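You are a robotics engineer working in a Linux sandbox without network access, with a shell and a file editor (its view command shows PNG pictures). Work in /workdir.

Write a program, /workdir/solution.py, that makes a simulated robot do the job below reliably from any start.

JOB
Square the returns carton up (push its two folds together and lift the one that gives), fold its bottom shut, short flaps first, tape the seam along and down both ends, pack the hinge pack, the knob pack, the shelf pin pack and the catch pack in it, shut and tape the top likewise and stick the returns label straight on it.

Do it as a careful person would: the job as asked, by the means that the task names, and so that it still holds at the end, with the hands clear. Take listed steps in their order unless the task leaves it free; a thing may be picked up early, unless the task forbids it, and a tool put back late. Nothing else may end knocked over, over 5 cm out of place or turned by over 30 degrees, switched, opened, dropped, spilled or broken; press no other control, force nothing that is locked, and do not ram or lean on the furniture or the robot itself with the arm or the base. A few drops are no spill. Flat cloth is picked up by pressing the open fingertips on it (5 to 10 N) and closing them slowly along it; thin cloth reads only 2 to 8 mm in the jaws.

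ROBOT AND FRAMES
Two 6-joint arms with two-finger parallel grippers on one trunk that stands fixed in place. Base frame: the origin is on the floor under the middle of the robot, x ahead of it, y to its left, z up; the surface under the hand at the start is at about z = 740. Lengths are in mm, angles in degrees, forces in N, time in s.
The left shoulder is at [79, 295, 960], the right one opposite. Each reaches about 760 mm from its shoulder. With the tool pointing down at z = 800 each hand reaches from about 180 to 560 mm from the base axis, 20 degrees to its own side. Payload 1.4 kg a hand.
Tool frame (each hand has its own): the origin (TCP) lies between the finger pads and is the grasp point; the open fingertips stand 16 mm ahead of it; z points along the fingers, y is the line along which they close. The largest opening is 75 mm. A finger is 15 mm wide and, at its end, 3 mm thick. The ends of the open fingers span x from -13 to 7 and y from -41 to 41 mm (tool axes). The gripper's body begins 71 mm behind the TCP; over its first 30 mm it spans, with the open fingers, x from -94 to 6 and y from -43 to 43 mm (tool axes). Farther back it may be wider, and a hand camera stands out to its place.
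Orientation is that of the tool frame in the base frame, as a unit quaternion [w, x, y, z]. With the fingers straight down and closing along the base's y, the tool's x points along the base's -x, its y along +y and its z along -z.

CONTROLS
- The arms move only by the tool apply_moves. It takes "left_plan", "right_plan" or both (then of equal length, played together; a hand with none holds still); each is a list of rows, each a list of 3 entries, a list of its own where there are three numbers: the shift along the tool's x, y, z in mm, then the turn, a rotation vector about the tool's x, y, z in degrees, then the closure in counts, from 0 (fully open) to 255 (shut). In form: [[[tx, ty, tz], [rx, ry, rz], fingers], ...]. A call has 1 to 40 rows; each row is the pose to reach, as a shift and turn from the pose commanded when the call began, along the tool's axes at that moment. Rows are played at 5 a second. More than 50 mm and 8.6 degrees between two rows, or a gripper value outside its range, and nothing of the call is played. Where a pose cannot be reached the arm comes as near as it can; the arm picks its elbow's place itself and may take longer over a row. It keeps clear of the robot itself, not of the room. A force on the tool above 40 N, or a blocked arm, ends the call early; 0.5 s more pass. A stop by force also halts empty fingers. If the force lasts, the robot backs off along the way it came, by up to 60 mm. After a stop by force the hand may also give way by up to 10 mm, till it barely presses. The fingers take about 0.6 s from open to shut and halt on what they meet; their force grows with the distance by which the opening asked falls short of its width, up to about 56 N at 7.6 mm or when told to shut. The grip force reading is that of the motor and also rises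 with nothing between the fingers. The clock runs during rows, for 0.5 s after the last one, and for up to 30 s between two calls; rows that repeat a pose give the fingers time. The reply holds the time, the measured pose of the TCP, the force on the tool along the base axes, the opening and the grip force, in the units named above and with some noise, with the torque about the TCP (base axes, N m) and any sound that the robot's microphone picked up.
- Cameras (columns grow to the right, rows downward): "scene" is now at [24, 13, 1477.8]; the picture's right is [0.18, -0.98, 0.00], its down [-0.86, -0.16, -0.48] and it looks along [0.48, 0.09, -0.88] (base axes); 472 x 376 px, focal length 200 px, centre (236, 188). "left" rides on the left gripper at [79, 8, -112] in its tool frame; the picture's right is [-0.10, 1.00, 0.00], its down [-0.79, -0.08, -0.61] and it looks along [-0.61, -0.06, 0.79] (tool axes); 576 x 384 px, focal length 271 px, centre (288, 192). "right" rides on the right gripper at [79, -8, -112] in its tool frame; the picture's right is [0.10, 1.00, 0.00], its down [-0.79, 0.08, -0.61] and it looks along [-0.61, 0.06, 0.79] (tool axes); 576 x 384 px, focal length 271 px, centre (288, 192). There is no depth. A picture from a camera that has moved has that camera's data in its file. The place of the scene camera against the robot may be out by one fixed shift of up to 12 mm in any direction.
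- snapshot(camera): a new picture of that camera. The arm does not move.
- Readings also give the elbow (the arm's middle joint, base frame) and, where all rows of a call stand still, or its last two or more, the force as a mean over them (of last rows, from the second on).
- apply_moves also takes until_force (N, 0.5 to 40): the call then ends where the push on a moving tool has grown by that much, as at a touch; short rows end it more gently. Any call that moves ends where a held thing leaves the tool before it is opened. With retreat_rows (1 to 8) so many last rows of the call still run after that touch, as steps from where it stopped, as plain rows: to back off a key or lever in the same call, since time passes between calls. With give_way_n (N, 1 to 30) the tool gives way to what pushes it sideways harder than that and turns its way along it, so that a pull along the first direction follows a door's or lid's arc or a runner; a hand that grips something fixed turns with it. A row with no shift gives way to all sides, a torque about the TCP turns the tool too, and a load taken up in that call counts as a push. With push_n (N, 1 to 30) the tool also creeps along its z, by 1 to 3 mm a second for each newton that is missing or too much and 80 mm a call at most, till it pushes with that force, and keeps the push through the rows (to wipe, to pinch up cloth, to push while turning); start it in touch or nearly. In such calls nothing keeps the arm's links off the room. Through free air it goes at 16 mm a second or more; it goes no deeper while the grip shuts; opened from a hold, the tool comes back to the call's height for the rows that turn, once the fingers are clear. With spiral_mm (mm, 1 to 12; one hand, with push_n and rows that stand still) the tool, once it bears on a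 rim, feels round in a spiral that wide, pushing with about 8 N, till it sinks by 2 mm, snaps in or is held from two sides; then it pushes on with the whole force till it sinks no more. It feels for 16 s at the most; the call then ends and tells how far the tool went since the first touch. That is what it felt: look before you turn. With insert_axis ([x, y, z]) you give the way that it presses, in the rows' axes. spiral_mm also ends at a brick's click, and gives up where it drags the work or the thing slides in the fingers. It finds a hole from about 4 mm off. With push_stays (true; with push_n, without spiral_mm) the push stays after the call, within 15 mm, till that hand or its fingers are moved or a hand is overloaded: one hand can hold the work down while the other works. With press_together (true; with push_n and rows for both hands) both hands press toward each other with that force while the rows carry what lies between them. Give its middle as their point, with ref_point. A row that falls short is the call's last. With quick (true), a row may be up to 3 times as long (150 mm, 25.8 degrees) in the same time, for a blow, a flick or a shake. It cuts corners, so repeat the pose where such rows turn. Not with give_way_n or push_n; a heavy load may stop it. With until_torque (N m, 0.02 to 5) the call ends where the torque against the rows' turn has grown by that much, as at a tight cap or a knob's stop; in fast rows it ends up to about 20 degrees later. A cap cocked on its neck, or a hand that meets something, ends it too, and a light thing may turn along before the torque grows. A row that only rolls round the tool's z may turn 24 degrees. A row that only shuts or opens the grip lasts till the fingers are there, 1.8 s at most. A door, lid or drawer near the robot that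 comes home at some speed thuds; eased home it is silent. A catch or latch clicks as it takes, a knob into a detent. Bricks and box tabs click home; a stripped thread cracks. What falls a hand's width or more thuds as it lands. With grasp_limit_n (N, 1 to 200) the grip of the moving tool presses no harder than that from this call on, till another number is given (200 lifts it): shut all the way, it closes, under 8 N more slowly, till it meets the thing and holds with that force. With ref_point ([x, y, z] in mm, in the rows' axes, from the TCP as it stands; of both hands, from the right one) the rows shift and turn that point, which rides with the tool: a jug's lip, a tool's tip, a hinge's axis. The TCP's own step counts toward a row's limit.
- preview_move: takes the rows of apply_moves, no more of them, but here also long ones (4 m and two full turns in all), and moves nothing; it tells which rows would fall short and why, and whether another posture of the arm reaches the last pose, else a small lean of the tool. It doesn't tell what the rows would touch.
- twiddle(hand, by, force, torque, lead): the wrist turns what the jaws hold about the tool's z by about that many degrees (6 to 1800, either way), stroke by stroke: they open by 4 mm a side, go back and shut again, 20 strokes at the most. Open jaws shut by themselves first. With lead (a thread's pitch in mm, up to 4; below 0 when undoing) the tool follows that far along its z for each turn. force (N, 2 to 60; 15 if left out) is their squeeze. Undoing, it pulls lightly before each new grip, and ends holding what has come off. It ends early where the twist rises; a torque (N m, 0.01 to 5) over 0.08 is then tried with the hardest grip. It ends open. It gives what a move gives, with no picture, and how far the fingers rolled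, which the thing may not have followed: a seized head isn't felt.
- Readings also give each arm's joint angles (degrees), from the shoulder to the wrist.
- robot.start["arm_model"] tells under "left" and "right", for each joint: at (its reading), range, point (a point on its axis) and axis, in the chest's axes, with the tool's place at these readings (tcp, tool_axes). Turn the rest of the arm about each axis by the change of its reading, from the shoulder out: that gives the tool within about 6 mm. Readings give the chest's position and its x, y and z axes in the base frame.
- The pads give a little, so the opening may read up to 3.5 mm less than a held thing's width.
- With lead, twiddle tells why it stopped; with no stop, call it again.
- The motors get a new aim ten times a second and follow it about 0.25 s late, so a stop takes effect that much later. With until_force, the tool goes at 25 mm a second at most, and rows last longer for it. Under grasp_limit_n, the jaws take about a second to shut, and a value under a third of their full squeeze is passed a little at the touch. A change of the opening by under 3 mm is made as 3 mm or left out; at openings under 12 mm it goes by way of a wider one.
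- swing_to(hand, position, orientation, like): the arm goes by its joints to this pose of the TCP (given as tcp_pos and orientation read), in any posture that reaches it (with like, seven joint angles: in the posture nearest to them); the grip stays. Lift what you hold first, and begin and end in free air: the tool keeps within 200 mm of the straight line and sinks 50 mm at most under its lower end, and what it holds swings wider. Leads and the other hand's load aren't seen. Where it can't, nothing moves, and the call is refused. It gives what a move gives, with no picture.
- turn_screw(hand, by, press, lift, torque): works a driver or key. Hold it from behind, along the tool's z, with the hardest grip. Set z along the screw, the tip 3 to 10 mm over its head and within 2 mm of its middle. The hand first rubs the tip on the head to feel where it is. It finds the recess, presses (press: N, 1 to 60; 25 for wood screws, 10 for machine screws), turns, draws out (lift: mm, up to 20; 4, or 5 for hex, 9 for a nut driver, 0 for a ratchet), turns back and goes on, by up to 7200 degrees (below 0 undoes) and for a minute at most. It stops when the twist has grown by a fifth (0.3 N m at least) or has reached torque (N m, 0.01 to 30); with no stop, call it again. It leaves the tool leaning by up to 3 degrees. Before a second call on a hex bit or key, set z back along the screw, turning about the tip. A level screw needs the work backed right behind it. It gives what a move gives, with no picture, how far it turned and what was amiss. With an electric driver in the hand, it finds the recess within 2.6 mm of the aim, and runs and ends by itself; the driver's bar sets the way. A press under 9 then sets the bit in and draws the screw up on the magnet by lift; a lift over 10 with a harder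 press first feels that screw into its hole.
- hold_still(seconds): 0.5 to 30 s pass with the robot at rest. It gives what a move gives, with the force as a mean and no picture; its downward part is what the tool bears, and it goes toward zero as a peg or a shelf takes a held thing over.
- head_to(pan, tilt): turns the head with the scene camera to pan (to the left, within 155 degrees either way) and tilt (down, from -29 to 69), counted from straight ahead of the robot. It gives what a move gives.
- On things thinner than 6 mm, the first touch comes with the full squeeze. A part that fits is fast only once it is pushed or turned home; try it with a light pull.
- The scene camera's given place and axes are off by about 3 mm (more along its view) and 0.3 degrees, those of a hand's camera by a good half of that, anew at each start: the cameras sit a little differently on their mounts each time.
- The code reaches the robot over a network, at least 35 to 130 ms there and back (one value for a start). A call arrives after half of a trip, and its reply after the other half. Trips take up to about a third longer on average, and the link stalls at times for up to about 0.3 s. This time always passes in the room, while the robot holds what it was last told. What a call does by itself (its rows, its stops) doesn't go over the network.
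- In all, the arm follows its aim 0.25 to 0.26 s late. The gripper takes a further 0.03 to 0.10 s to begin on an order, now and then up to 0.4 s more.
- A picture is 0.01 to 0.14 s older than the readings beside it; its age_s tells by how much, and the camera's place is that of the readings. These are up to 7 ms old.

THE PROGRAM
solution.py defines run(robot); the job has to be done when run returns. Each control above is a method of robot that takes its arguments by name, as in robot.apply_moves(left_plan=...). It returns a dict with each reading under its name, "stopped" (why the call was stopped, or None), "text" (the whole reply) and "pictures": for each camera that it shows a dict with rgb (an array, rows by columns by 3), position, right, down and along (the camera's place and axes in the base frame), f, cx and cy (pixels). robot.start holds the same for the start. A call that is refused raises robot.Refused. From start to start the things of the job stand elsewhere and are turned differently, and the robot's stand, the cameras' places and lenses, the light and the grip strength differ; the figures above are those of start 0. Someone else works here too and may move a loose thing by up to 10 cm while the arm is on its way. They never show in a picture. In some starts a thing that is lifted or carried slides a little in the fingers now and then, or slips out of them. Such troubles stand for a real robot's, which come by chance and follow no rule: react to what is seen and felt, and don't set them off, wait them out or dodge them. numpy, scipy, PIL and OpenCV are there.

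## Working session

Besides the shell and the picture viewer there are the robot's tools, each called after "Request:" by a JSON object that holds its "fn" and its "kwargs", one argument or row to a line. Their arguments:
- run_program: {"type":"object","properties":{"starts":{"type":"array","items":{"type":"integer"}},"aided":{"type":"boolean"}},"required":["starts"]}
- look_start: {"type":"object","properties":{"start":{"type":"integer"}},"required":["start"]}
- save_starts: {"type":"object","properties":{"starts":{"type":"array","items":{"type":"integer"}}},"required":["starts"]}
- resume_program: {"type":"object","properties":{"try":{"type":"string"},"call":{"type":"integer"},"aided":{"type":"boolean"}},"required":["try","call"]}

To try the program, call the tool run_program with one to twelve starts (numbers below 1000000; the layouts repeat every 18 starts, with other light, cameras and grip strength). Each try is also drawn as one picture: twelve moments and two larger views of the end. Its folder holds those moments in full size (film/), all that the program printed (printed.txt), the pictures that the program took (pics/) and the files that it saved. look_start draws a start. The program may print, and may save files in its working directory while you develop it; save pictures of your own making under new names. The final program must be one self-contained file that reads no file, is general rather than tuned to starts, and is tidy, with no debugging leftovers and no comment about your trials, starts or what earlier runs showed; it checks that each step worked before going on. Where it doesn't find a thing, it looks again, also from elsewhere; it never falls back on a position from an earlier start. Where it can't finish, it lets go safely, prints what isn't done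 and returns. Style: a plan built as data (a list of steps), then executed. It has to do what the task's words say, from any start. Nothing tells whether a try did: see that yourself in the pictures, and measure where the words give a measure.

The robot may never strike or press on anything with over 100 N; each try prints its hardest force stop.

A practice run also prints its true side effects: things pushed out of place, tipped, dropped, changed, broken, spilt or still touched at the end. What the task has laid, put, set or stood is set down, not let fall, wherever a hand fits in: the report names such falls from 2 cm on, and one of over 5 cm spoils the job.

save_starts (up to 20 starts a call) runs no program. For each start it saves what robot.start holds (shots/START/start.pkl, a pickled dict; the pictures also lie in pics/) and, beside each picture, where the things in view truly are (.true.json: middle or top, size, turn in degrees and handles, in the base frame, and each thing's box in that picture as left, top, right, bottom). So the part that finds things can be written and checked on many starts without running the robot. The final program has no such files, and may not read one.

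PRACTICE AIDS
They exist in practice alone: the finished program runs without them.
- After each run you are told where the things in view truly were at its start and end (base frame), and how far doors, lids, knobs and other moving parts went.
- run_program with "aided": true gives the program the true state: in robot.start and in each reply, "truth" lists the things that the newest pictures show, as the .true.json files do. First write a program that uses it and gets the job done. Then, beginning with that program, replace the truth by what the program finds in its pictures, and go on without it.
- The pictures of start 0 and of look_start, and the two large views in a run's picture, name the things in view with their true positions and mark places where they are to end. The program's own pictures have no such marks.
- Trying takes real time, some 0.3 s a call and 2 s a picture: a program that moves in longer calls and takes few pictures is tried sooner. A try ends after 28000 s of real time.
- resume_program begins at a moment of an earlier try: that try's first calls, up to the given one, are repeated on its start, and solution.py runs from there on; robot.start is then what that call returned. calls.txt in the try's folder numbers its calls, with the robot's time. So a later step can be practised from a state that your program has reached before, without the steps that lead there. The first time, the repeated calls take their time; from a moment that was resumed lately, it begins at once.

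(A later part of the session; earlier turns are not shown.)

```bash
cd /workdir; cat src/h_steps.py
```

```text
from e_plan import *


# ---------------------------------------------------------------- the steps of the job

def leaning(toward, deg, side):
    """The tool points down, its tip leaning toward a direction; the fingers close along side."""
    return axes(-Z * cosd(deg) + unit(toward) * sind(deg), side)


def attitudes():
    """Tool orientations all over the lower hemisphere and a little beyond."""
    ways = [(lean, swing, roll) for lean in range(0, 101, 10)
            for swing in np.linspace(0, 360, max(1, round(30 * sind(lean))), endpoint=False)
            for roll in range(0, 360, 15)]
    lean, swing, roll = np.array(ways).T
    return rot(Z, swing) @ rot(Y, -lean) @ rot(Z, roll - swing) @ DOWN


ATTITUDES = attitudes()
RAMP, RAMP_POINT = unit((1, 0, 1)), vec(-31, 0, -6)
TIP_CORNERS = np.array([(x, y, 16.0) for x in (-8, 7) for y in (-3, 3)])


def touching(spot, normal, R):
    """Tool poses that put the shut fingertips on a spot of a face."""
    depth = -(((TIP_CORNERS - TIP) @ np.swapaxes(R, -1, -2)) @ normal).min(axis=-1)
    return placed(TIP, spot + depth[..., None] * normal, R)


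def slant(R, normal):
    """The angle between the fingers and the way into a face."""
    return np.degrees(np.arccos(np.clip(-R[..., 2] @ normal, -1, 1)))


FINGER_EDGES = np.vstack([line((a, y * 3, 16), (b, y * 14, -20), 13) for a, b in ((-8, -45), (7, 9)) for y in (1, -1)])


def press(flap, angle, reach=58.0):
    """Poses, their costs and the force with which shut fingers push on a flap's face, or hook over its edge."""
    points = (FINGER_EDGES - TIP) @ np.swapaxes(flap.R.T @ ATTITUDES, -1, -2)
    over = points[..., 0] < Carton.FLAP - reach
    depth = -np.where(over, points[..., 2], 0).min(axis=1)
    good = (depth < 28) & (slant(ATTITUDES, flap.R[:, 2]) < 115)
    R, depth = ATTITUDES[good], depth[good]
    poses = placed(TIP, flap @ (vec(reach, 0, 2) + depth[:, None] * Z), R)
    force = -flap.R[:, 2] * np.interp(angle, (0, 40), (100, 320)) / reach
    return poses, slant(R, flap.R[:, 2]) ** 2 / 400, force


def wedge(flap, angle):
    """The same for the slanted backs of the fingers bearing down on its edge, which pins the carton to the table."""
    inward = flap.R[:, 0] * sind(angle) - flap.R[:, 2] * cosd(angle)
    ramp, best = ATTITUDES @ RAMP, min(22, 72 - angle)
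    slope = atan2d(ramp[:, 2], ramp @ inward)
    good = (np.abs(slope - best) < 10) & (ramp @ inward > 0.6)
    R, ramp, slope = ATTITUDES[good], ramp[good], slope[good, None]
    normal = Z * cosd(slope) - inward * sind(slope)
    edge = flap @ (X * Carton.FLAP) + Z * Carton.FLAP * (1 - cosd(min(angle, 0)))
    lift = 9 * np.abs((R[..., 1] * normal).sum(-1, keepdims=True)) + 1
    cost = (slope[:, 0] - best) ** 2 / 20 + 20 * (ramp @ flap.R[:, 1]) ** 2 + 20 * R[:, 2, 1] ** 2
    return placed(RAMP_POINT, edge + normal * lift, R), cost, inward * 1.6 - Z * 3.5


def rest_angle(folded):
    """Where a flap springs back to."""
    return 0.65 * (folded - 15)


# Where each pack goes (along and across the seam), the end it is held by, the tool's lean on it, and its tilt.
SLOTS = {"hinge pack": (56, 40, -1, 12, 24), "knob pack": (-34, 43, 1, -7, 24),
         "shelf pin pack": (57, -23, -1, 13, 0), "catch pack": (-28, -23, 1, -4, -2)}


class Job(Bench):
    CARRY_GRIP = Pose((-68, -18.5, -2), rot(Y, -25) @ DOWN)
    WORK_GRIP = Pose((-52, -18.5, -2), rot(Y, -5) @ rot(Z, 180) @ DOWN)

    @property
    def carton(self):
        return self.things["carton"]

    # ------------------------------------------------------------ the tape gun

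    def take_gun(self, grip):
        hand, gun = self.right, self.things["gun"]
        pose = gun.pose @ grip
        self.travel(hand, pose + Z * 70, 60)
        self.go(hand, pose + Z * 35, pose, step=12, rest=3)
        self.go(hand, Way(gap=0), rest=3)
        self.grip, self.gun = grip, self.things.pop("gun")
        hand.held = gun.balls(grip.inv())
        hand.weight, hand.weight_at = Gun.WEIGHT, grip.inv() @ Gun.BALANCE
        self.go(hand, pose + Z * 20, pose + Z * 70, step=10, rest=1)

    def lay_gun(self, place):
        hand, pose = self.right, place @ self.grip
        self.travel(hand, pose + Z * 60)
        self.go(hand, pose + Z * 10, step=15, rest=1)
        hand.held, hand.weight = np.zeros((0, 4)), 0.0
        self.go(hand, pose + Z * 5, pose, step=3, rest=2)
        self.go(hand, Way(gap=50), rest=3)
        self.go(hand, pose + Z * 70, step=20)
        self.gun.pose, self.things["gun"] = place, self.gun

    # ------------------------------------------------------------ squaring

    def square(self, shift=12):
        left, right, flat = self.left, self.right, self.carton.pose
        u = flat.R[:, 0]
        near, far = flat.p - u * 190 + Z * (743.5 - flat.p[2]), flat.p + u * 190 + Z * (743.5 - flat.p[2])
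        back, edge = vec(-1, -3, 16), vec(-1, 7.5, 16)

        def stop(off, up=0, force=0):
            return Way(placed(back, near - u * off + Z * (up - 3), leaning(u, 35, -u)), 0, u * force, back)

        def lift(angle, off=0, up=0, force=0, down=0):
            spot = far + u * (off + 160 * (cosd(angle) - 1)) + Z * (up + 160 * sind(angle))
            way = -u * cosd(0.42 * angle) - Z * sind(0.42 * angle)
            R = leaning(-u, np.interp(angle, (20, 88), (35, 15)), -u)
            return Way(placed(edge, spot, R), 9, way * force - Z * down, edge)

        self.travel(left, stop(12, 60).pose, 0, rest=0)
        self.travel(right, lift(2, 10, 60).pose, 9, rest=0)
        self.move({left: [stop(12, 25)], right: [lift(2, 10, 25)]}, rest=2)
        self.move({left: [stop(12), stop(-4), stop(0, 0, 9)],
                   right: [lift(2, 10, -4), lift(2, -4, -4), lift(2, 0, -4, 9)]}, step=4, rest=2)
        for angle, force in ((8, 14), (8, 22), (14, 18), (25, 13), (40, 9), (55, 6), (70, 5), (86, 4)):
            self.move({left: [stop(0, 0, 0.9 * force)], right: [lift(angle, 0, 0, force)]}, step=6, rest=1)
            self.watch(angle)
        self.move({left: [stop(-shift, 0, 3)] * 3,
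                   right: [lift(86, shift, 0, 4), lift(95, shift, -1, 3, 1), lift(105, shift, -2, 2, 4)]}, step=10, rest=1)
        self.go(left, stop(25 - shift, 5), stop(60 - shift, 160), stop(120 - shift, 200))
        self.watch(105)
        self.go(right, *[lift(angle, shift, -2, 0, 5) for angle in np.linspace(105, 136, 6)], step=8, rest=10)
        self.watch(136)
        self.go(right, *[lift(angle, shift, -1) for angle in np.linspace(136, 100, 7)], lift(90, shift, 4),
                lift(80, shift, 8), lift(70, shift, 15), lift(70, shift + 15, 60), step=10, rest=1)
        self.carton.flat = False
        self.carton.pose, self.carton.lean = Pose(near + u * (shift + 112) + Z * 79, flat.R @ rot(X, 90)), 0

    # ------------------------------------------------------------ turning the carton

    def stand_up(self, goal, drag=0.0):
        """Takes the lying carton by the flap on top of its near end and stands it at the goal, that end up.

        Dragging it along its seam as it lands takes out what it leans."""
        carton, key = self.carton, (1, Carton.LONG, 1)
        hinge = carton.pose.inv() @ carton.flap(*key).p
        start, end, yaw = carton.pose @ hinge, goal @ hinge, carton.pose.yaw
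        early = end + goal.R[:, 0] * drag
        first, along, slew, side = grid((0, 10, 20, 30), range(-60, 61, 30), range(-70, 71, 10), (1, -1))
        path = [(start + Z * 8, 2, yaw, -first), (start + Z * 50, 17, yaw, -0.7 * first),
                (vec(*start[:2], TABLE + 250), 45, yaw, -0.4 * first - 3), (early + Z * 62, 72, goal.yaw, -6),
                (early + Z * 34, 85, goal.yaw, -6), (early + Z * 2, 90, goal.yaw, 15), (end + Z * 2, 90, goal.yaw, 15),
                (end, 90, goal.yaw, 0)]
        grips = placed(TIP, (Carton.FLAP - 24) * X + along[:, None] * Y, rot(Z, slew) @ axes(-X, side[:, None] * Z))
        stages = []
        for point, angle, turn, bend in path:
            twin = carton.at(placed(hinge, point, rot(Z, turn) @ rot(X, 90 - angle)))
            stages.append(Stage(twin.flap(*key, bend) @ grips, 0, self.blocks("carton") + twin.blocks(key)))
        before = carton.pose.R[:, 2] * 40
        level_with = stages[0].poses + Z * (start[2] - stages[0].poses.p[:, 2:])
        stages.insert(0, Stage(level_with, first ** 2 / 60 + along ** 2 / 300 + slew ** 2 / 600, self.blocks(), 54,
                               shifts=[before]))
        stages.append(Stage(stages[-1].poses + Z * 60, 0, self.blocks("carton") + twin.blocks(), 40))
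        hand, poses = self.plan_grip(stages, "stand the carton up")
        self.travel(hand, poses[0] + before, 54)
        self.go(hand, poses[0], step=12, rest=2)
        self.go(hand, Way(gap=24), Way(poses[1], 0), step=6, rest=4)
        self.watch("pinched")
        hand.weight = 1.9
        self.go(hand, *poses[2:6], step=14, turn=5, rest=3)
        self.watch("up")
        hand.weight = 0.0
        for pose in poses[6:9]:
            self.go(hand, pose, step=6, turn=4, rest=2)
            self.watch("down")
        self.go(hand, Way(gap=40), rest=4)
        self.go(hand, poses[9], step=15, rest=1)
        carton.pose = goal

    def carry(self, goal, air=24.0, squeeze=12.0):
        """Takes the carton between the fingertips on its end walls to the goal, up to a quarter turn on.

        The left hand's two spread fingertips turn it; the right hand's shut ones are the pivot."""
        left, right, carton = self.left, self.right, self.carton
        start, axis, gap = carton.pose, vec(0, 0, -8), 50
        corners = start.inv() @ np.vstack([block.balls(1000)[:, :3] for block in carton.blocks()])
        frames = []
        for part, lifted in ((0, 0), (0, 1), (0.25, 1), (0.5, 1), (0.75, 1), (1, 1), (1, 0)):
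            frame = start.toward(goal, part, axis)
            frames.append(frame + Z * (TABLE + air - (frame @ corners)[:, 2].min()) * lifted)
        scenes = [self.blocks("carton") + carton.at(frame).blocks() for frame in frames]

        def stages(sign, R, cost, gap, rigid):
            for k, (frame, blocks) in enumerate(zip(frames, scenes)):
                out, turned = sign * frame.R[:, 0], (frame.R if rigid else rot(Z, frame.yaw)) @ R
                yield Stage(touching(frame @ (axis + X * sign * 114), out, turned), cost, blocks, gap,
                            shifts=[out * 25] * (k in (0, len(frames) - 1)))

        lean = np.arange(-45, 46, 5)
        drives = [choose(left, list(stages(-1, rot(X, roll) @ axes(X, Y) @ rot(Y, lean), lean ** 2 / 100, gap, True)))
                  for roll in range(0, 360, 15)]
        drive, cost = min(drives, key=lambda option: option[1])
        if cost >= 1e3:
            raise Failure("the left hand has no room to turn the carton over")
        R = rot(Z, -start.yaw) @ ATTITUDES
        R = R[slant(R, X) < 55]
        pivot = self.plan(right, list(stages(1, R, slant(R, X) ** 2 / 100, 0, False)), "turn the carton over", smooth=6)
        paths = {hand: [Way(pose, gap, -sign * squeeze * frame.R[:, 0], TIP) for pose, frame in zip(poses, frames)]
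                 for hand, poses, gap, sign in ((left, drive, gap, -1), (right, pivot, 0, 1))}

        def loose(index, *offs):
            return {hand: [Way(path[index].pose - unit(path[index].push) * off, at=TIP) for off in offs]
                    for hand, path in paths.items()}

        for hand, ways in loose(0, 25).items():
            self.travel(hand, ways[0].pose, paths[hand][0].gap, rest=0)
        self.move(loose(0, 10), rest=2)
        self.move({hand: loose(0, 0)[hand] + path[:1] for hand, path in paths.items()}, step=6, rest=2)
        self.watch("squeezed")
        for k in range(1, len(frames)):
            self.move({hand: path[k:k + 1] for hand, path in paths.items()}, step=10, turn=5, rest=1)
            self.watch(f"turn{k}")
        self.move(loose(-1, 0, 25), step=8)
        carton.pose = goal

    # ------------------------------------------------------------ packing

    def pick(self, hand, name, pose):
        thing = self.things[name]
        self.travel(hand, pose + Z * 55, min(75, thing.size[1] + 24))
        self.go(hand, pose + Z * 25, pose, step=10, rest=2)
        self.watch("at")
        self.go(hand, Way(gap=0), rest=2, grasp_limit_n=22)
        hand.held = self.things.pop(name).balls(pose.inv() @ thing.pose)
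        self.go(hand, pose + Z * 20, pose + Z * 55, step=12, rest=1)
        self.watch("lifted")
        return thing

    def put(self, hand, name, thing, place, path):
        """Sets the held thing down along the path of tool poses, and goes back along it."""
        self.travel(hand, path[0])
        self.watch("above")
        self.go(hand, *path[1:], step=8, rest=2)
        self.watch("down")
        self.go(hand, Way(gap=thing.size[1] + 8), rest=3, grasp_limit_n=200)
        hand.held, thing.pose, self.things[name] = np.zeros((0, 4)), place, thing
        self.go(hand, *path[-2::-1], step=12, rest=1)
        self.watch("back")

    def pack_grips(self, name, pose):
        """The right hand's two poses on a pack that lies so, which suit its place in the carton."""
        length, _, height = self.things[name].size
        end, lean = SLOTS[name][2:4]
        return pose @ Pose(R=rot(Z, (0, 180))) @ Pose((end * (length / 2 - 14), 0, height / 2 - 3),
                                                      rot(Z, 180) @ DOWN @ rot(Y, lean))

    def bring(self, name):
        """The left hand sets the pack down where the right hand can take it."""
        thing, blocks = self.things[name], self.blocks(name)
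        gap = min(75, thing.size[1] + 24)
        x, y, yaw = grid(range(300, 461, 20), range(-80, 81, 20), range(-90, 90, 15))
        places = level(x, y, thing.pose.p[2], yaw)
        grips = self.pack_grips(name, places[:, None])
        q, room = self.right.arm.inverse(grips)
        cost = strain(room - 8, clearance(self.right.arm.outline(q, self.right.tool(gap, True)), blocks) - 8).min(axis=1)
        cost += strain(90, clearance(carried(places, thing.balls(Pose())), blocks[1:]) - 20) + (x - 380) ** 2 / 3000
        best = np.argsort(cost)[:40]
        index, turn, end, along, lean = grid(best, (0, 180), (0, 180), (-12, 0, 12), range(-30, 46, 15))
        index = index.astype(int)
        grips = Pose(along[:, None] * X + Z * (thing.size[2] / 2 - 6), rot(Z, end) @ DOWN @ rot(Y, -lean))
        places = places[index] @ Pose(R=rot(Z, turn))
        stages = [Stage(thing.pose @ grips, cost[index] + lean ** 2 / 400 + along ** 2 / 100, blocks, gap, shifts=[Z * 55]),
                  Stage(places @ grips, 0, blocks, gap, shifts=[Z * 55])]
        hand, (start, end) = self.plan_grip(stages, f"fetch the {name}", [self.left])
        place = end @ start.inv() @ thing.pose
        self.put(hand, name, self.pick(hand, name, start), place, [end + Z * 55, end + Z * 15, end])

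    def stow(self, name):
        hand, thing, carton = self.right, self.things[name], self.carton
        x, y, _, _, tilt = SLOTS[name]
        _, width, height = thing.size
        stage = Stage(self.pack_grips(name, thing.pose), 0, self.blocks(name), min(75, width + 24), shifts=[Z * 55])
        start, = self.plan(hand, [stage], f"take the {name}")
        low = height / 2 * cosd(tilt) + width / 2 * abs(sind(tilt))
        end = self.pack_grips(name, carton.pose @ Pose((x, y, low - 47), rot(X, tilt)))[0]
        upright = Pose(carton.pose @ (-8, 0, 175), carton.pose.R @ rot(Z, 180) @ DOWN @ rot(Y, 8))
        slope = Z - carton.pose.R[:, 1] * 0.7 * sind(tilt)
        path = [upright, upright.toward(end + slope * 100, 0.55), end + slope * 60, end + Z * 20, end]
        place = carton.pose @ Pose((x, y + 0.25 * tilt, height / 2 - 47))
        self.put(hand, name, self.pick(hand, name, start), place, path)

    # ------------------------------------------------------------ folding flaps

    def flap_path(self, hand, kind, side, angles, back, contact, beside=None):
        """Waypoints for the shut fingers as they fold a flap of the upper end through the angles."""
        carton, stages, forces = self.carton, [], []
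        beyond = Block(carton.pose @ Pose((-hand.arm.side * (205, 250)[kind], 0, 300)), (400, 900, 400))
        for k, angle in enumerate(angles):
            twin = carton.at(carton.pose)
            twin.fold(kind, max(angle, carton.angles[1, kind, side]))
            poses, cost, force = contact(twin.flap(1, kind, side, angle), angle)
            others = beside and self.other(hand).outline(beside[k].pose, 0)
            stages.append(Stage(poses, cost, self.blocks("carton") + twin.blocks() + [beyond] * (not beside), 0, others,
                                shifts=[Z * 35] * (angle == back)))
            forces.append(force * (k > 1))
        return [Way(pose, 0, force, TIP) for pose, force in zip(self.plan(hand, stages, "fold the flaps"), forces)]

    def stroke(self, kind, angles, back, contact):
        """Both hands push a pair of flaps through the angles, come back to one of them, and lift off."""
        side = (-1, 1)[kind]
        first = self.flap_path(self.left, kind, side, angles, back, contact)
        paths = {self.left: first, self.right: self.flap_path(self.right, kind, -side, angles, back, contact, first)}
        for hand, path in paths.items():
            self.travel(hand, path[0].pose, 0, rest=0)
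        for k in range(1, len(angles)):
            self.move({hand: path[k:k + 1] for hand, path in paths.items()}, step=10, rest=1)
            self.watch(angles[k])
        k = angles.index(back)
        self.move({hand: [Way(way.pose, at=TIP) for way in path[:k - 1:-1]] + [path[k].pose + Z * 35]
                   for hand, path in paths.items()}, step=10)
        self.watch("off")

    def fold_short(self, over=142):
        self.stroke(Carton.SHORT, (-20, 0, 22, 44, 66), 22, wedge)
        self.carton.fold(Carton.SHORT, 33)
        self.stroke(Carton.SHORT, (12, 33, 55, 80, 100, 118, over), 80, press)
        self.carton.fold(Carton.SHORT, 84)

    def straddle(self, hand, kind, spots, twin, others=None):
        """The pose in which the open fingertips hold a pair of flaps down, best at the first of the spots."""
        carton = self.carton
        index, lean, slew, flip = grid(range(len(spots)), range(-70, 71, 5), (-10, -5, 0, 5, 10), (1, -1))
        R = rot(Z, slew + 90 * kind - 90) @ rot(Y, lean) @ axes(-Z, flip[:, None] * Y)
        top = np.column_stack([np.array(spots)[index.astype(int)], np.full(len(index), (51, 55)[kind])])
        poses = carton.pose @ touching(top, Z, R)
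        blocks = self.blocks("carton") + twin.blocks(*[(1, k, side) for k in {0, kind} for side in (1, -1)])
        stage = Stage(poses, index + slew ** 2 / 20 + lean ** 2 / 400, blocks, 75, others, shifts=[Z * (35, 70)[kind]])
        return self.plan(hand, [stage], "hold the flaps down")[0]

    def plan_swing(self, side, angles, hands=None, others=None):
        """A hand and its poses that pinch a long flap and turn it through the angles and back to its rest."""
        carton, key = self.carton, (1, Carton.LONG, side)
        out, along, slew, face = grid((48, 58), (-84, -60, -30, 0, 30, 60, 84), range(-110, 111, 10), (1, -1))
        grips = placed(TIP, out[:, None] * X + along[:, None] * Y, rot(Z, slew) @ axes(-X, face[:, None] * Z))
        blocks = self.blocks("carton") + carton.blocks(key)
        stages = []
        for k, angle in enumerate([*angles, rest_angle(angles[-1])]):
            poses, loose = carton.flap(*key, angle) @ grips, k in (0, len(angles))
            open_end = np.minimum((Carton.FLAP - out) / np.maximum(cosd(slew), 0.01),
                                  (108 - along * np.sign(slew)) / np.maximum(np.abs(sind(slew)), 0.01))
            stages.append(Stage(poses, (open_end - 24) ** 2 / 200, blocks, (4, 36)[loose], others if k < 3 else None,
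                                shifts=[-50 * poses.R[..., 2]] * loose))
        return self.plan_grip(stages, "fold a long flap", hands)

    def fold_long(self):
        carton, holder, angles = self.carton, self.right, (0, 22, 45, 60, 74)
        twin = carton.at(carton.pose)
        twin.angles[1, Carton.LONG, 1] = 45
        hold = self.straddle(holder, Carton.SHORT, [(0, y) for y in (-10, 0, -20, 10, -30, 20)], twin)
        self.travel(holder, hold + Z * 35, 75)
        self.go(holder, hold - Z * 10, step=10, rest=2)
        self.watch("held")
        for side in (1, -1):
            hand, poses = self.plan_swing(side, angles, *([self.left], holder.outline()) * (side == 1))
            self.travel(hand, poses[0] @ Pose(-50 * Z), 40)
            self.go(hand, poses[0], step=12, rest=2)
            self.go(hand, Way(gap=0), rest=4)
            self.watch("pinched")
            self.go(hand, *poses[1:3], step=8, turn=5, rest=2)
            self.watch(45)
            if side == 1:
                self.go(holder, hold + Z * 35, step=15)
                self.travel(holder, self.standby(holder))
            self.go(hand, *poses[3:5], step=8, turn=5, rest=2)
            self.watch(74)
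            self.go(hand, poses[3], poses[5], step=10, rest=1)
            self.go(hand, Way(gap=36), rest=3)
            self.go(hand, poses[5] @ Pose(-50 * Z), step=15)
            carton.angles[1, Carton.LONG, side] = rest_angle(angles[-1])
            self.watch("off")

    def crease_long(self):
        self.stroke(Carton.LONG, (8, 32, 52, 72, 91), 52, press)
        self.carton.fold(Carton.LONG, 50)

    # ------------------------------------------------------------ taping

    def gun_at(self, s, z, tilt, swing=0, bank=0):
        """The tool's pose that has the roller at s along the seam and at height z, the handle tilted ahead."""
        R = rot(Z, swing) @ rot(X, bank) @ rot(Y, -np.asarray(tilt)) @ np.column_stack([-Z, X, -Y])
        return self.carton.pose @ placed(Gun.ROLLER, (s, 0, z), R) @ self.grip

    def roll(self, *stations, **options):
        """Runs the roller through stations (s, z, tilt, push along the seam, push up)."""
        at = self.grip.inv() @ Gun.ROLLER
        ways = [Way(self.gun_at(s, z, tilt), 0, self.carton.pose.R @ vec(along, 0, up), at)
                for s, z, tilt, along, up in stations]
        self.go(self.right, *ways, **{"step": 9, "turn": 4, "rest": 1, **options})

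    def swept(self, *stations):
        return np.vstack([self.right.outline(self.gun_at(*station[:3])) for station in stations])

    def pin(self, others):
        """The pose in which the left hand's shut fingers bear down on the shut carton."""
        R = ATTITUDES[slant(ATTITUDES, Z) < 42]
        index, x, y = grid(range(len(R)), (-40, -5, 30), (-40, 0))
        R = R[index.astype(int)]
        poses = self.carton.pose @ touching(np.column_stack([x, y, 55 + 0 * x]), Z, R)
        stage = Stage(poses, slant(R, Z) ** 2 / 600, self.blocks(), 0, others, shifts=[Z * 25])
        return self.plan(self.left, [stage], "hold the carton", keep=600)[0]

    def tape(self):
        left, right, carton = self.left, self.right, self.carton
        twin = carton.at(carton.pose)
        twin.fold(Carton.LONG, 90)
        hold = self.straddle(left, Carton.LONG, [(x, 0) for x in (-70, -60, -80, -50)], twin, self.swept((30, 67, 3)))
        self.travel(left, hold + Z * 70, 75)
        self.go(left, hold + Z * 40, Way(hold + Z * 15, push=-8 * Z, at=TIP), Way(hold, push=-18 * Z, at=TIP),
                step=8, rest=2)
        carton.fold(Carton.LONG, 90)
        self.watch("held")
        self.travel(right, self.gun_at(165, -14, 3))
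        self.adjust()
        self.roll((140, -14, 3, 0, 0), (126, -14, 3, -7, 0), rest=2)
        self.roll((126, 50, 3, -7, 0), (122, 65, 3, -6, 0), (110, 66, 3, -2, -1), (98, 66, 3, 0, -8), (40, 66, 3, 0, -9))
        self.watch("top")
        self.go(left, Way(hold), hold + Z * 50, step=12)
        self.travel(left, self.aside(), 0)
        self.roll((-10, 64, 30, 0, -9), (-50, 63, 60, 0, -8), (-80, 63, 84, 0, -8))
        self.watch("tilted")
        last = [(-106, 63, 85, 1, -8), (-121, 60, 85, 4, -4), (-126, 46, 85, 7, -1), (-126, -20, 85, 7, 0)]
        pin = self.pin(self.swept((-80, 67, 84), *last))
        self.travel(left, pin + Z * 25, 0)
        self.go(left, pin, Way(pin, push=-16 * Z, at=TIP), step=8, rest=1)
        self.watch("pinned")
        self.roll(*last, rest=2)
        self.watch("down")
        self.roll((-130, -14, 85, 0, 0))
        self.go(left, Way(pin), pin + Z * 25, step=12)
        self.travel(left, self.aside(), 0)
        self.roll((-140, -14, 55, 0, 0), (-175, 10, 40, 0, 0), (-175, 100, 30, 0, 0), step=15, turn=6)
        self.watch("cut")

    def aside(self):
        return self.left.arm.forward(vec(0, -30, 75, 60, 90, 0))

    def adjust(self):
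        pass

    def viewpoint(self, hand, target, toward, distances=(220, 260, 300), sight=(-0.26, 0, 0.97)):
        """A pose from which the hand's camera sees the target, looking about in the given direction."""
        ray = ATTITUDES @ unit(sight)
        off = np.degrees(np.arccos(np.clip(ray @ unit(toward), -1, 1)))
        index, distance = grid(np.flatnonzero(off < 35), distances)
        index = index.astype(int)
        poses = placed((79, -8 * hand.arm.side, -113), target - ray[index] * distance[:, None], ATTITUDES[index])
        stage = Stage(poses, off[index] ** 2 / 40 + (distance - distances[0]) / 20, self.blocks(), hand.aim.gap,
                      self.other(hand).outline(), shifts=[-20 * ray[index]])
        return self.plan(hand, [stage], "look")[0]

    def standby(self, hand):
        return hand.arm.forward(vec(-5, 0, 95, 60, 90, 0))

    def watch(self, tag):
        pass
```

```bash
cd /workdir; cat dev/dg.py; cat dr lg; cat dev/f.py dev/two.py
```

```text
# debugging layer over the tidy sources
import sys,pickle,os,time,glob,builtins
sys.path.insert(0,'/workdir/src')
import importlib
for _m in sorted(glob.glob('/workdir/src/?_*.py')): _last=importlib.import_module(os.path.basename(_m)[:-3]); globals().update({k:v for k,v in vars(_last).items() if not k.startswith('__')})
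import e_plan
DRY=os.environ.get('DRY')
def log(*a,**k):
    with open('log.txt','a') as f: builtins.print(*a,file=f)
if not DRY: print=log
np.set_printoptions(precision=1,suppress=True,linewidth=220)
OFF={5:{'left':[0.91,0.16,-0.5,-2.56,0.75,-1.13],'right':[-0.06,0.21,-0.22,-1.66,1.66,-1.18]}}
I=lambda v:' '.join('%.0f'%x for x in v)
class Spy:
    def __init__(s,robot):
        s.r=robot; s.start=robot.start; s.Refused=robot.Refused; s.n=0; s.truth={}; s.fresh={}; s.note(robot.start)
    def note(s,r):
        if r.get('truth') is not None: s.fresh={t['name']:t for t in r['truth']}; s.truth.update(s.fresh)
    def __getattr__(s,name):
        def f(**kw):
            r=getattr(s.r,name)(**kw)
            if name!='preview_move': s.n+=1
            if name=='snapshot' and 'heard' in r.get('text',''): print('    (between calls)',[l for l in r['text'].split('\n') if 'heard' in l])
            s.note(r); return r
        return f
class D(globals().get('Job',Bench)):
    verbose=False; abort=True; mem={}
    def __init__(s,robot,off=None):
        super().__init__(Spy(robot)); s.t0=time.time()
        if off:
            for h in s.hands: h.offset=np.array(OFF[off][h.name],float); h.aim.pose=h.pose()
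    def keep(s):
        if DRY: return
        s.mem[s.robot.n]=pickle.dumps(([h.__dict__ for h in s.hands],s.robot.truth,{k:v for k,v in s.__dict__.items() if k not in('robot','hands','left','right','reading','t0','mem','verbose')})); pickle.dump(s.mem,open('states.pk','wb'))
    def mark(s,n): s.keep(); print(f'== {n} at call {s.robot.n}, clock {s.reading["clock"]:.0f}, real {time.time()-s.t0:.0f}')
    def resume(s,run,call):
        s.mem=pickle.load(open(glob.glob(f'/workdir/runs/{run:03d}_*/states.pk')[0],'rb')); s.mem={k:v for k,v in s.mem.items() if k<=call}
        d,T,rest=pickle.loads(s.mem[max(s.mem)]); s.robot.n=call; s.robot.truth={**T,**s.robot.truth} if not DRY else T; s.__dict__.update(rest)
        for h,x in zip(s.hands,d):
            h.__dict__.update(x)
            if DRY: s.robot.r.set(h)
            else: h.update(s.reading)
        return s
    def play(s,rows,options):
        for hand,ws in rows.items():
            m=min(hand.arm.inverse(w.pose)[1] for w in ws)
            if m<2: print('  !! room',hand.name,round(m,1))
        ok=super().play(rows,options)
        if s.verbose or not ok:
            for hand in rows: s.show(hand)
        known=('clock','left_','right_','chest','head pan','left joints','right joints','stopped','stops so far')
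        ex=[l for l in s.reading['text'].split('\n') if l and not l.startswith(known)]
        if ex or not ok: print('    TEXT',s.robot.n,ex,(s.reading['stopped'] or '')[:300])
        s.keep()
        if not ok and s.abort and not any(k.startswith('until') for k in options): raise SystemExit('stopped')
        return ok
    def plan(s,hand,stages,what,**o):
        poses,cost=choose(hand,stages,**o)
        if cost>25 or DRY:
            r=[hand.arm.inverse(p) for p in poses]
            c=[clearance(hand.arm.outline(q,hand.tool(st.gap,True)),st.blocks,st.others) for (q,_),st in zip(r,stages)]
            print(f'  plan {hand.name[0]} {what}: cost {cost:.0f} room {I([x[1] for x in r])} clear {I(c)}')
        if cost>=1e3: raise Failure(f"the {hand.name} hand has no room to {what}")
        return poses
    def plan_grip(s,stages,what,hands=None):
        for hand in hands or s.hands:
            i,cost=choose_all(hand,stages)
            al=[((st.poses+sh)[i],st) for st in stages for sh in st.shifts]
            r=[hand.arm.inverse(p) for p,st in al]
            c=[clearance(hand.arm.outline(q,hand.tool(st.gap,True)),st.blocks,st.others) for (q,_),(_,st) in zip(r,al)]
            print(f'  grip {hand.name[0]} {what}: cost {cost:.0f} room {I([x[1] for x in r])} clear {I(c)} z0 {I(stages[0].poses[i].R[:,2]*10)} y0 {I(stages[0].poses[i].R[:,1]*10)} q {I(r[0][0])} .. {I(r[-1][0])}')
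        return super().plan_grip(stages,what,hands)
    def show(s,hand):
        p=hand.pose(); a=hand.aim.pose
        print(f"[{s.robot.n}] {hand.name[0]} p={I(p.p)} e={I(p.p-a.p)}|{I(rotvec(p.R@a.R.T))} F={I(hand.force)} g={hand.gap:.0f}/{hand.squeeze:.0f} q={I(hand.q)}")
    def snap(s,c,name=None):
        P=dict(s.robot.snapshot(camera=c)['pictures'][c]); P['truth']=s.robot.fresh; P['cam']=c; P['q']={h.name:h.q.copy() for h in s.hands}; P['gap']={h.name:h.gap for h in s.hands}
        if name and not DRY: cv2.imwrite(name+'.png',P['rgb'][:,:,::-1]); pickle.dump(P,open(name+'.pkl','wb'))
        return P
    def state(s,tag='',name=None):
        if DRY: return
        s.snap('scene',name); T=s.robot.fresh
        ab=lambda k:''.join(w[0] for w in k.split()[2:]).replace('f','F',1 if k.split()[2]=='front' else 0)
        print('   ##',s.robot.n,tag,' '.join(f"{ab(k)}={t['now']:.0f}" for k,t in sorted(T.items()) if 'now' in t and abs(t['now'])>1.5 and k.split()[2:]not in(['back','wall'],['right','wall'])),
              *[f"{k[8:] if k.startswith('returns') else k}:{I(t.get('centre',t.get('top')))} y{t['yaw']:.0f} t{t.get('tilt')}" for k,t in T.items() if 'now' not in t and not any(w in k for w in('pack','label','leaflet','inside'))])
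    def from_truth(s):
        T=s.robot.truth
        for k,t in T.items():
            if k.endswith('pack'): s.things[k]=Pack(level(*t['centre'],t['yaw']),t['size'])
        t=T['label feeder']; s.things['feeder']=Thing(level(*t['centre'],t['yaw']),[((0,0,0),(120,118,76)),((0,-26,38),(76,114,2))])
        t=T['returns carton']; c=Carton(level(*t['centre'][:2],746,t['yaw'])@Pose((80,0,0))); c.flat=True; s.things['carton']=c
        s.things['gun']=Gun(level(398,-488,769,-16))
        s.things['leaflet']=Thing(level(745,-219,873,-85),[((0,0,0),(380,110,270))])
    def true_carton(s):
        """pose of the squared carton from the truth, in the program's convention"""
        if DRY: return s.things['carton'].pose
        s.snap('scene'); T=s.robot.fresh
        W={k.split()[2]:t for k,t in T.items() if k.endswith('wall')}
        old=s.things['carton'].pose; out=[]
        for k,t in W.items():
            c,z=vec(*t['centre']),unit(vec(*t['axis'])); e=unit(vec(*t['pivot'])-c)
            if k=='back': u=e; m=c-82*rot(z,180-t['now'])@u
            else: d=e if k=='left' else -e; u=rot(z,-t['now'])@d; m=c+(112 if k=='left' else -112)*u
            out.append((m,u,z))
        if not out: print('   (walls unseen)'); return old
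        m,x,z=np.mean(out,axis=0)
        t=list(W.items())[0]; lw=180-t[1]['now'] if t[0]=='back' else t[1]['now']; s.lw=lw
        if {'left','right'}<=set(W): x=vec(*W['right']['centre'])-vec(*W['left']['centre'])
        z=z*np.sign(z@old.R[:,2]+1e-6); x=x*np.sign(x@old.R[:,0])
        P=Pose(m,axes(z,np.cross(z,x))); k,t=list(W.items())[0]; c=vec(*t['centre']); e=unit(vec(*t['pivot'])-c)
        if k!='back': s.things['carton'].lean=atan2d(e@P.R[:,0]*np.sign(e@P.R[:,1]),abs(e@P.R[:,1]))
        return P
def away(g): g.robot.head_to(pan=150,tilt=-20)
def _watch(s,tag):
    if DRY: return
    P=s.true_carton(); T=s.robot.fresh
    print('   ##',s.robot.n,tag,'mid',I(P.p),'yaw %.0f'%P.yaw,'z',I(P.R[:,2]*100),'dz %.0f'%(P.R[2,0]*224),'lw',T.get('returns carton left wall',{}).get('now'),'F',I(s.left.force),'|',I(s.right.force),' '.join(''.join(w[0] for w in k.split()[2:4]).replace('f','F')+'=%.0f'%v['now'] for k,v in sorted(T.items()) if 'flap' in k and abs(v['now'])>4))
D.watch=_watch
def _true_gun(s):
    hand=s.right; G=hand.pose()@s.grip.inv()
    if DRY: return G
    s.snap('right'); t=s.robot.fresh['red tape gun']; c=vec(*t['centre']); d=vec(*t['handles'][0])-c
    R=Rotation.align_vectors([unit(d)],[unit(G.R@vec(-94,-18.5,0))])[0].as_matrix()@G.R
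    return Pose(c,R)
def _fix_grip(s):
    G=s.true_gun(); new=G.inv()@s.right.pose(); print('   grip fix',I((s.grip@new.inv()).p),I(rotvec((s.grip@new.inv()).R))); s.grip=new
D.true_gun=_true_gun; D.fix_grip=_fix_grip
def _adjust(s):
    s.carton.pose=s.true_carton(); s.fix_grip()
D.adjust=_adjust
def inspect(g,name,side=-1):
    c=g.carton; h=g.left if side<0 else g.right
    g.travel(h,g.viewpoint(h,c.pose@vec(114*side,0,20),c.pose.R@vec(-side,0,-.6))); g.snap(h.name,name)
def where(g,tag=''):
    if DRY: return
    G=g.true_gun(); c=g.carton.pose; h=g.right
    fk=c.inv()@((h.pose()@g.grip.inv())@Gun.ROLLER); aim=c.inv()@((h.aim.pose@g.grip.inv())@Gun.ROLLER)
    u=c.R.T@G.R[:,0]
    print('   roller',tag,'true',I(c.inv()@(G@Gun.ROLLER)),'fk',I(fk),'aim',I(aim),'tilt %.0f bank %.0f'%(atan2d(u[0],-u[2]),np.degrees(np.arcsin(u[1]))),'F',I(c.R.T@h.force),'g %.1f'%h.gap,'q',I(h.q))
#!/usr/bin/env python3
# dry run of solution.py: perfect tracking; prints reach warnings
import os,sys,pickle,tempfile
os.environ['DRY']='1'; sys.path[:0]=['/workdir/dev','/workdir']
from dg import *
import lay
class Dry:
    class Refused(Exception): pass
    def __init__(s,n=5):
        s.start=pickle.load(open(f'/workdir/shots/{n}/start.pkl','rb')); s.start['truth']=list(lay.load(n).values()); s.r=dict(s.start); s.r['text']=''; s.r['stopped']=None; s.r['truth']=None
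        s.cmd={h:Arm(h).forward(np.delete(np.array(s.r[h+'_joint angles']),2)) for h in HANDS}
    def set(s,h): s.r[h.name+'_joint angles']=list(np.insert(h.q,2,0)); s.r[h.name+'_finger_gap']=h.gap; s.cmd[h.name]=h.sent
    def apply_moves(s,**kw):
        for h in HANDS:
            if h+'_plan' in kw:
                p,r,c=kw[h+'_plan'][-1]; s.cmd[h]=s.cmd[h]@Pose(p,from_rotvec(r)); n=len(kw[h+'_plan'])
                s.r[h+'_joint angles']=list(np.insert(Arm(h).inverse(s.cmd[h])[0],2,0)); s.r[h+'_finger_gap']=round(75*(1-c/255),1)
        s.r['clock']+=n/5+.6
        return dict(s.r)
    def hold_still(s,**kw): return dict(s.r)
    head_to=snapshot=hold_still
if __name__=='__main__':
    import solution
    os.chdir(tempfile.mkdtemp()); solution.run(Dry(int(sys.argv[1]) if len(sys.argv)>1 else 5))
#!/bin/bash
d=$(ls -d /workdir/runs/* | tail -${1:-1} | head -1); echo $d; cat $d/log.txt | cut -c1-${2:-190}
#!/usr/bin/env python3
# crop montage of the newest run's pictures: f.py kind cols scale [index...]   kind: film | scene | left | right
import sys,glob,cv2,numpy as np
d=sorted(glob.glob('/workdir/runs/*'))[-1]; kind,cols,sc=sys.argv[1],int(sys.argv[2]),float(sys.argv[3])
fs=sorted(glob.glob(d+'/film/*.png' if kind=='film' else d+f'/pics/*_{kind}.png' if kind in('scene','left','right') else d+f'/{kind}*.png'))
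if sys.argv[4:]: fs=[fs[int(i)] for i in sys.argv[4:]]
ims=[]
for f in fs:
    im=cv2.imread(f); h,w=im.shape[:2]
    if kind=='film': im=im[int(h*.2):int(h*.75),int(w*.33):int(w*.85)]
    if kind=='scene': im=im[int(h*.2):int(h*.75),int(w*.3):int(w*.9)]
    im=cv2.resize(im,None,fx=sc,fy=sc,interpolation=cv2.INTER_CUBIC if sc>1 else cv2.INTER_AREA)
    cv2.putText(im,f.split('/')[-1][:-4],(3,14),0,0.45,(0,255,255),1); ims.append(im)
H=max(i.shape[0] for i in ims);W=max(i.shape[1] for i in ims)
ims=[cv2.copyMakeBorder(i,0,H-i.shape[0],0,W-i.shape[1],0) for i in ims]
while len(ims)%cols: ims.append(np.zeros_like(ims[0]))
cv2.imwrite('/workdir/v/a.png',np.vstack([np.hstack(ims[i:i+cols]) for i in range(0,len(ims),cols)]))
import cv2,numpy as np,sys,glob
d=sorted(glob.glob('/workdir/runs/*'))[-1]; s=float(sys.argv[1]); ims=[]
for n in sys.argv[2:]:
    a=cv2.imread(f'{d}/{n}.png'); k=384*s/a.shape[0]; ims.append(cv2.resize(a,None,fx=k,fy=k,interpolation=cv2.INTER_CUBIC if k>1 else cv2.INTER_AREA))
rows=[np.hstack(ims[i:i+3]) for i in range(0,len(ims),3)]; w=max(r.shape[1] for r in rows)
cv2.imwrite('/workdir/v/b.png',np.vstack([np.pad(r,((0,0),(0,w-r.shape[1]),(0,0))) for r in rows]))
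```

Request:
{"fn": "resume_program", "kwargs": {
  "try": "073_start5",
  "call": 371,
  "aided": true
}}

```text
start 5: the program crashed; ended at 733 s after 24 calls; force stops 1, the hardest at 51 N; side effects: none; picture: runs/074_start5/film.png
truly, at the start (base frame, mm): returns carton middle [393.0, -97.0, 742.0], turned -90.0 degrees; hinge pack middle [292.0, 218.0, 760.0], turned 31.0 degrees; returns carton inside top [346.0, -97.0, 823.0], turned -90.0 degrees; knob pack middle [344.0, 339.0, 759.0], turned 170.0 degrees; shelf pin pack middle [500.0, 291.0, 755.0], turned 85.0 degrees; catch pack middle [422.0, 123.0, 757.0], turned 173.0 degrees; returns label middle [558.0, 144.0, 815.0], turned -94.0 degrees; returns carton left bottom flap middle [304.0, -67.0, 748.0], turned to 0.0 degrees (shut 90.0, open 0.0); returns carton front bottom flap middle [300.0, -97.0, 742.0], turned to 0.0 degrees (shut 90.0, open 0.0); returns carton left wall middle [394.0, -67.0, 748.0], turned to 2.0 degrees (shut 90.0, open 0.0); returns carton back bottom flap middle [299.0, -257.0, 751.0], turned to 0.0 degrees (shut 90.0, open 0.0); returns carton back wall middle [393.0, -257.0, 751.0], turned to 178.0 degrees (shut 90.0, open 0.0); returns carton left top flap middle [483.0, -67.0, 748.0], turned to 0.0 degrees (shut 90.0, open 0.0); returns carton front top flap middle [487.0, -97.0, 742.0], turned to 0.0 degrees (shut 90.0, open 0.0); returns carton back top flap middle [487.0, -257.0, 751.0], turned to 0.0 degrees (shut 90.0, open 0.0); label feeder middle [583.0, 142.0, 777.0], turned -94.0 degrees
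truly, at the end (base frame, mm): returns carton middle [386.0, -126.0, 795.0], turned -96.0 degrees; hinge pack middle [393.0, 34.0, 760.0], turned -15.0 degrees; returns carton inside top [305.0, -118.0, 748.0], turned -96.0 degrees; knob pack middle [338.0, -78.0, 766.0], turned -94.0 degrees; catch pack middle [439.0, 100.0, 772.0], turned -36.0 degrees; returns label middle [558.0, 144.0, 815.0], turned -94.0 degrees; returns carton left top flap middle [316.0, -8.0, 885.0], turned to 1.3 degrees (shut 90.0, open 0.0); returns carton right top flap middle [294.0, -231.0, 885.0], turned to -1.0 degrees (shut 90.0, open 0.0); returns carton left wall middle [316.0, -8.0, 795.0], turned to 89.6 degrees (shut 90.0, open 0.0); returns carton back top flap middle [219.0, -111.0, 888.0], turned to -6.9 degrees (shut 90.0, open 0.0); returns carton front top flap middle [387.0, -127.0, 889.0], turned to -1.3 degrees (shut 90.0, open 0.0); returns carton right wall middle [294.0, -230.0, 795.0], turned to 89.6 degrees (shut 90.0, open 0.0); returns carton left bottom flap middle [312.0, -48.0, 745.0], turned to 89.7 degrees (shut 90.0, open 0.0); returns carton back wall middle [223.0, -111.0, 795.0], turned to 90.4 degrees (shut 90.0, open 0.0); returns carton right bottom flap middle [298.0, -190.0, 745.0], turned to 89.7 degrees (shut 90.0, open 0.0); returns carton back bottom flap middle [264.0, -115.0, 742.0], turned to 90.0 degrees (shut 90.0, open 0.0)
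truly, parts that move: returns carton left bottom flap turns from 90 (shut) to 0 (open) degrees: 0 at the start, 0 to 89.9 on the way, 89.7 at the end; returns carton front bottom flap turns from 90 (shut) to 0 (open) degrees: 0 at the start, 0 to 90.2 on the way, 90 at the end; returns carton left wall turns from 90 (shut) to 0 (open) degrees: 2 at the start, 2 to 89.6 on the way, 89.6 at the end; returns carton back bottom flap turns from 90 (shut) to 0 (open) degrees: 0 at the start, 0 to 90.2 on the way, 90 at the end; returns carton back wall turns from 90 (shut) to 0 (open) degrees: 178 at the start, 90.4 to 178 on the way, 90.4 at the end; returns carton left top flap turns from 90 (shut) to 0 (open) degrees: 0 at the start, 0 to 1.3 on the way, 1.3 at the end; returns carton front top flap turns from 90 (shut) to 0 (open) degrees: 0 at the start, -4.6 to 0 on the way, -1.3 at the end; returns carton back top flap turns from 90 (shut) to 0 (open) degrees: 0 at the start, -14.9 to 1.3 on the way, -6.9 at the end
stopped
```

```bash
cd /workdir; ./lg; cat runs/074_start5/calls.txt | tail -30
```

```text
/workdir/runs/074_start5
    TEXT 373 ['the right forearm leant on something, up to 32 N', 'hardest press of base, trunk or arm so far: 31 N'] 
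    TEXT 374 ['the right forearm leant on something, up to 30 N', 'hardest press of base, trunk or arm so far: 31 N'] 
    TEXT 375 ['the right forearm leant on something, up to 24 N', 'hardest press of base, trunk or arm so far: 31 N'] 
   ## 376 squeezed mid 322 -229 795 yaw -81 z -0 -0 100 dz 0 lw 89.6 F -1 4 1 | 1 0 8 bb=90 Fb=90 lb=90 rb=90
    TEXT 377 ['the right forearm leant on something, up to 21 N', 'hardest press of base, trunk or arm so far: 31 N'] 
   ## 378 turn1 mid 317 -227 795 yaw -84 z -0 -0 100 dz 0 lw 89.6 F 2 0 -4 | 2 -0 6 bb=90 Fb=90 lb=90 rb=90
    TEXT 379 ['the right forearm leant on something, up to 14 N', 'hardest press of base, trunk or arm so far: 31 N'] 
   ## 380 turn2 mid 297 -195 795 yaw -96 z -0 -0 100 dz -0 lw 89.6 F 0 0 -2 | 2 -6 -2 bb=90 Fb=90 lb=90 rb=90
    TEXT 381 ['hardest press of base, trunk or arm so far: 31 N'] 
   ## 382 turn3 mid 298 -171 795 yaw -97 z -0 -0 100 dz -0 lw 89.6 F 0 2 -2 | 1 -6 -2 bb=90 Fb=90 lb=90 rb=90
    TEXT 383 ['hardest press of base, trunk or arm so far: 31 N'] 
   ## 384 turn4 mid 301 -144 795 yaw -97 z -0 -0 100 dz -0 lw 89.6 F 0 1 -2 | 1 -6 -2 bb=90 Fb=90 lb=90 rb=90
    TEXT 385 ['hardest press of base, trunk or arm so far: 31 N'] 
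   ## 386 turn5 mid 305 -118 795 yaw -96 z -0 -0 100 dz -0 lw 89.6 F 1 -0 -2 | 2 -4 -2 bb=90 Fb=90 lb=90 rb=90
    TEXT 387 ['hardest press of base, trunk or arm so far: 31 N'] 
   ## 388 turn6 mid 305 -118 795 yaw -96 z -0 -0 100 dz -0 lw 89.6 F -2 2 3 | 0 -4 -0 bb=90 Fb=90 lb=90 rb=90
    TEXT 389 ['hardest press of base, trunk or arm so far: 31 N'] 
   ## 391 moved mid 305 -119 795 yaw -96 z -0 -0 100 dz -0 lw 89.6 F 0 -3 2 | -2 2 1 bb=90 Fb=90 lb=90 rb=90
== moved at call 391, clock 717, real 54
    TEXT 392 ['hardest press of base, trunk or arm so far: 31 N'] 
    TEXT 393 ['hardest press of base, trunk or arm so far: 31 N'] 
  plan l fold the flaps: cost 29 room 16 22 14 9 17 clear 28 13 13 10 8
    TEXT 394 ['hardest press of base, trunk or arm so far: 31 N'] 
[395] r p=270 -286 967 e=-34 -25 9|-1 7 4 F=-0 0 2 g=0/42 q=-35 16 120 87 47 41
    TEXT 395 ['right hand out of reach, approached as far as the arm can: row 16 (row 16: joint 4 at its end (1 is at the shoulder); short by 3.0 mm and 4.0 degrees)', 'hardest press of base
366 682.2 s apply_moves
367 686.7 s apply_moves
368 686.8 s snapshot
369 686.9 s snapshot
370 690.9 s apply_moves
371 691.0 s snapshot
372 697.8 s apply_moves
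373 701.0 s apply_moves
374 702.2 s apply_moves
375 704.7 s apply_moves
376 704.8 s snapshot
377 705.9 s apply_moves
378 706.0 s snapshot
379 707.7 s apply_moves
380 707.8 s snapshot
381 709.5 s apply_moves
382 709.6 s snapshot
383 711.3 s apply_moves
384 711.4 s snapshot
385 713.1 s apply_moves
386 713.2 s snapshot
387 714.3 s apply_moves
388 714.5 s snapshot
389 716.7 s apply_moves
390 716.9 s snapshot
391 717.0 s snapshot
392 719.9 s apply_moves
393 724.5 s apply_moves
394 728.9 s apply_moves
395 732.9 s apply_moves
```

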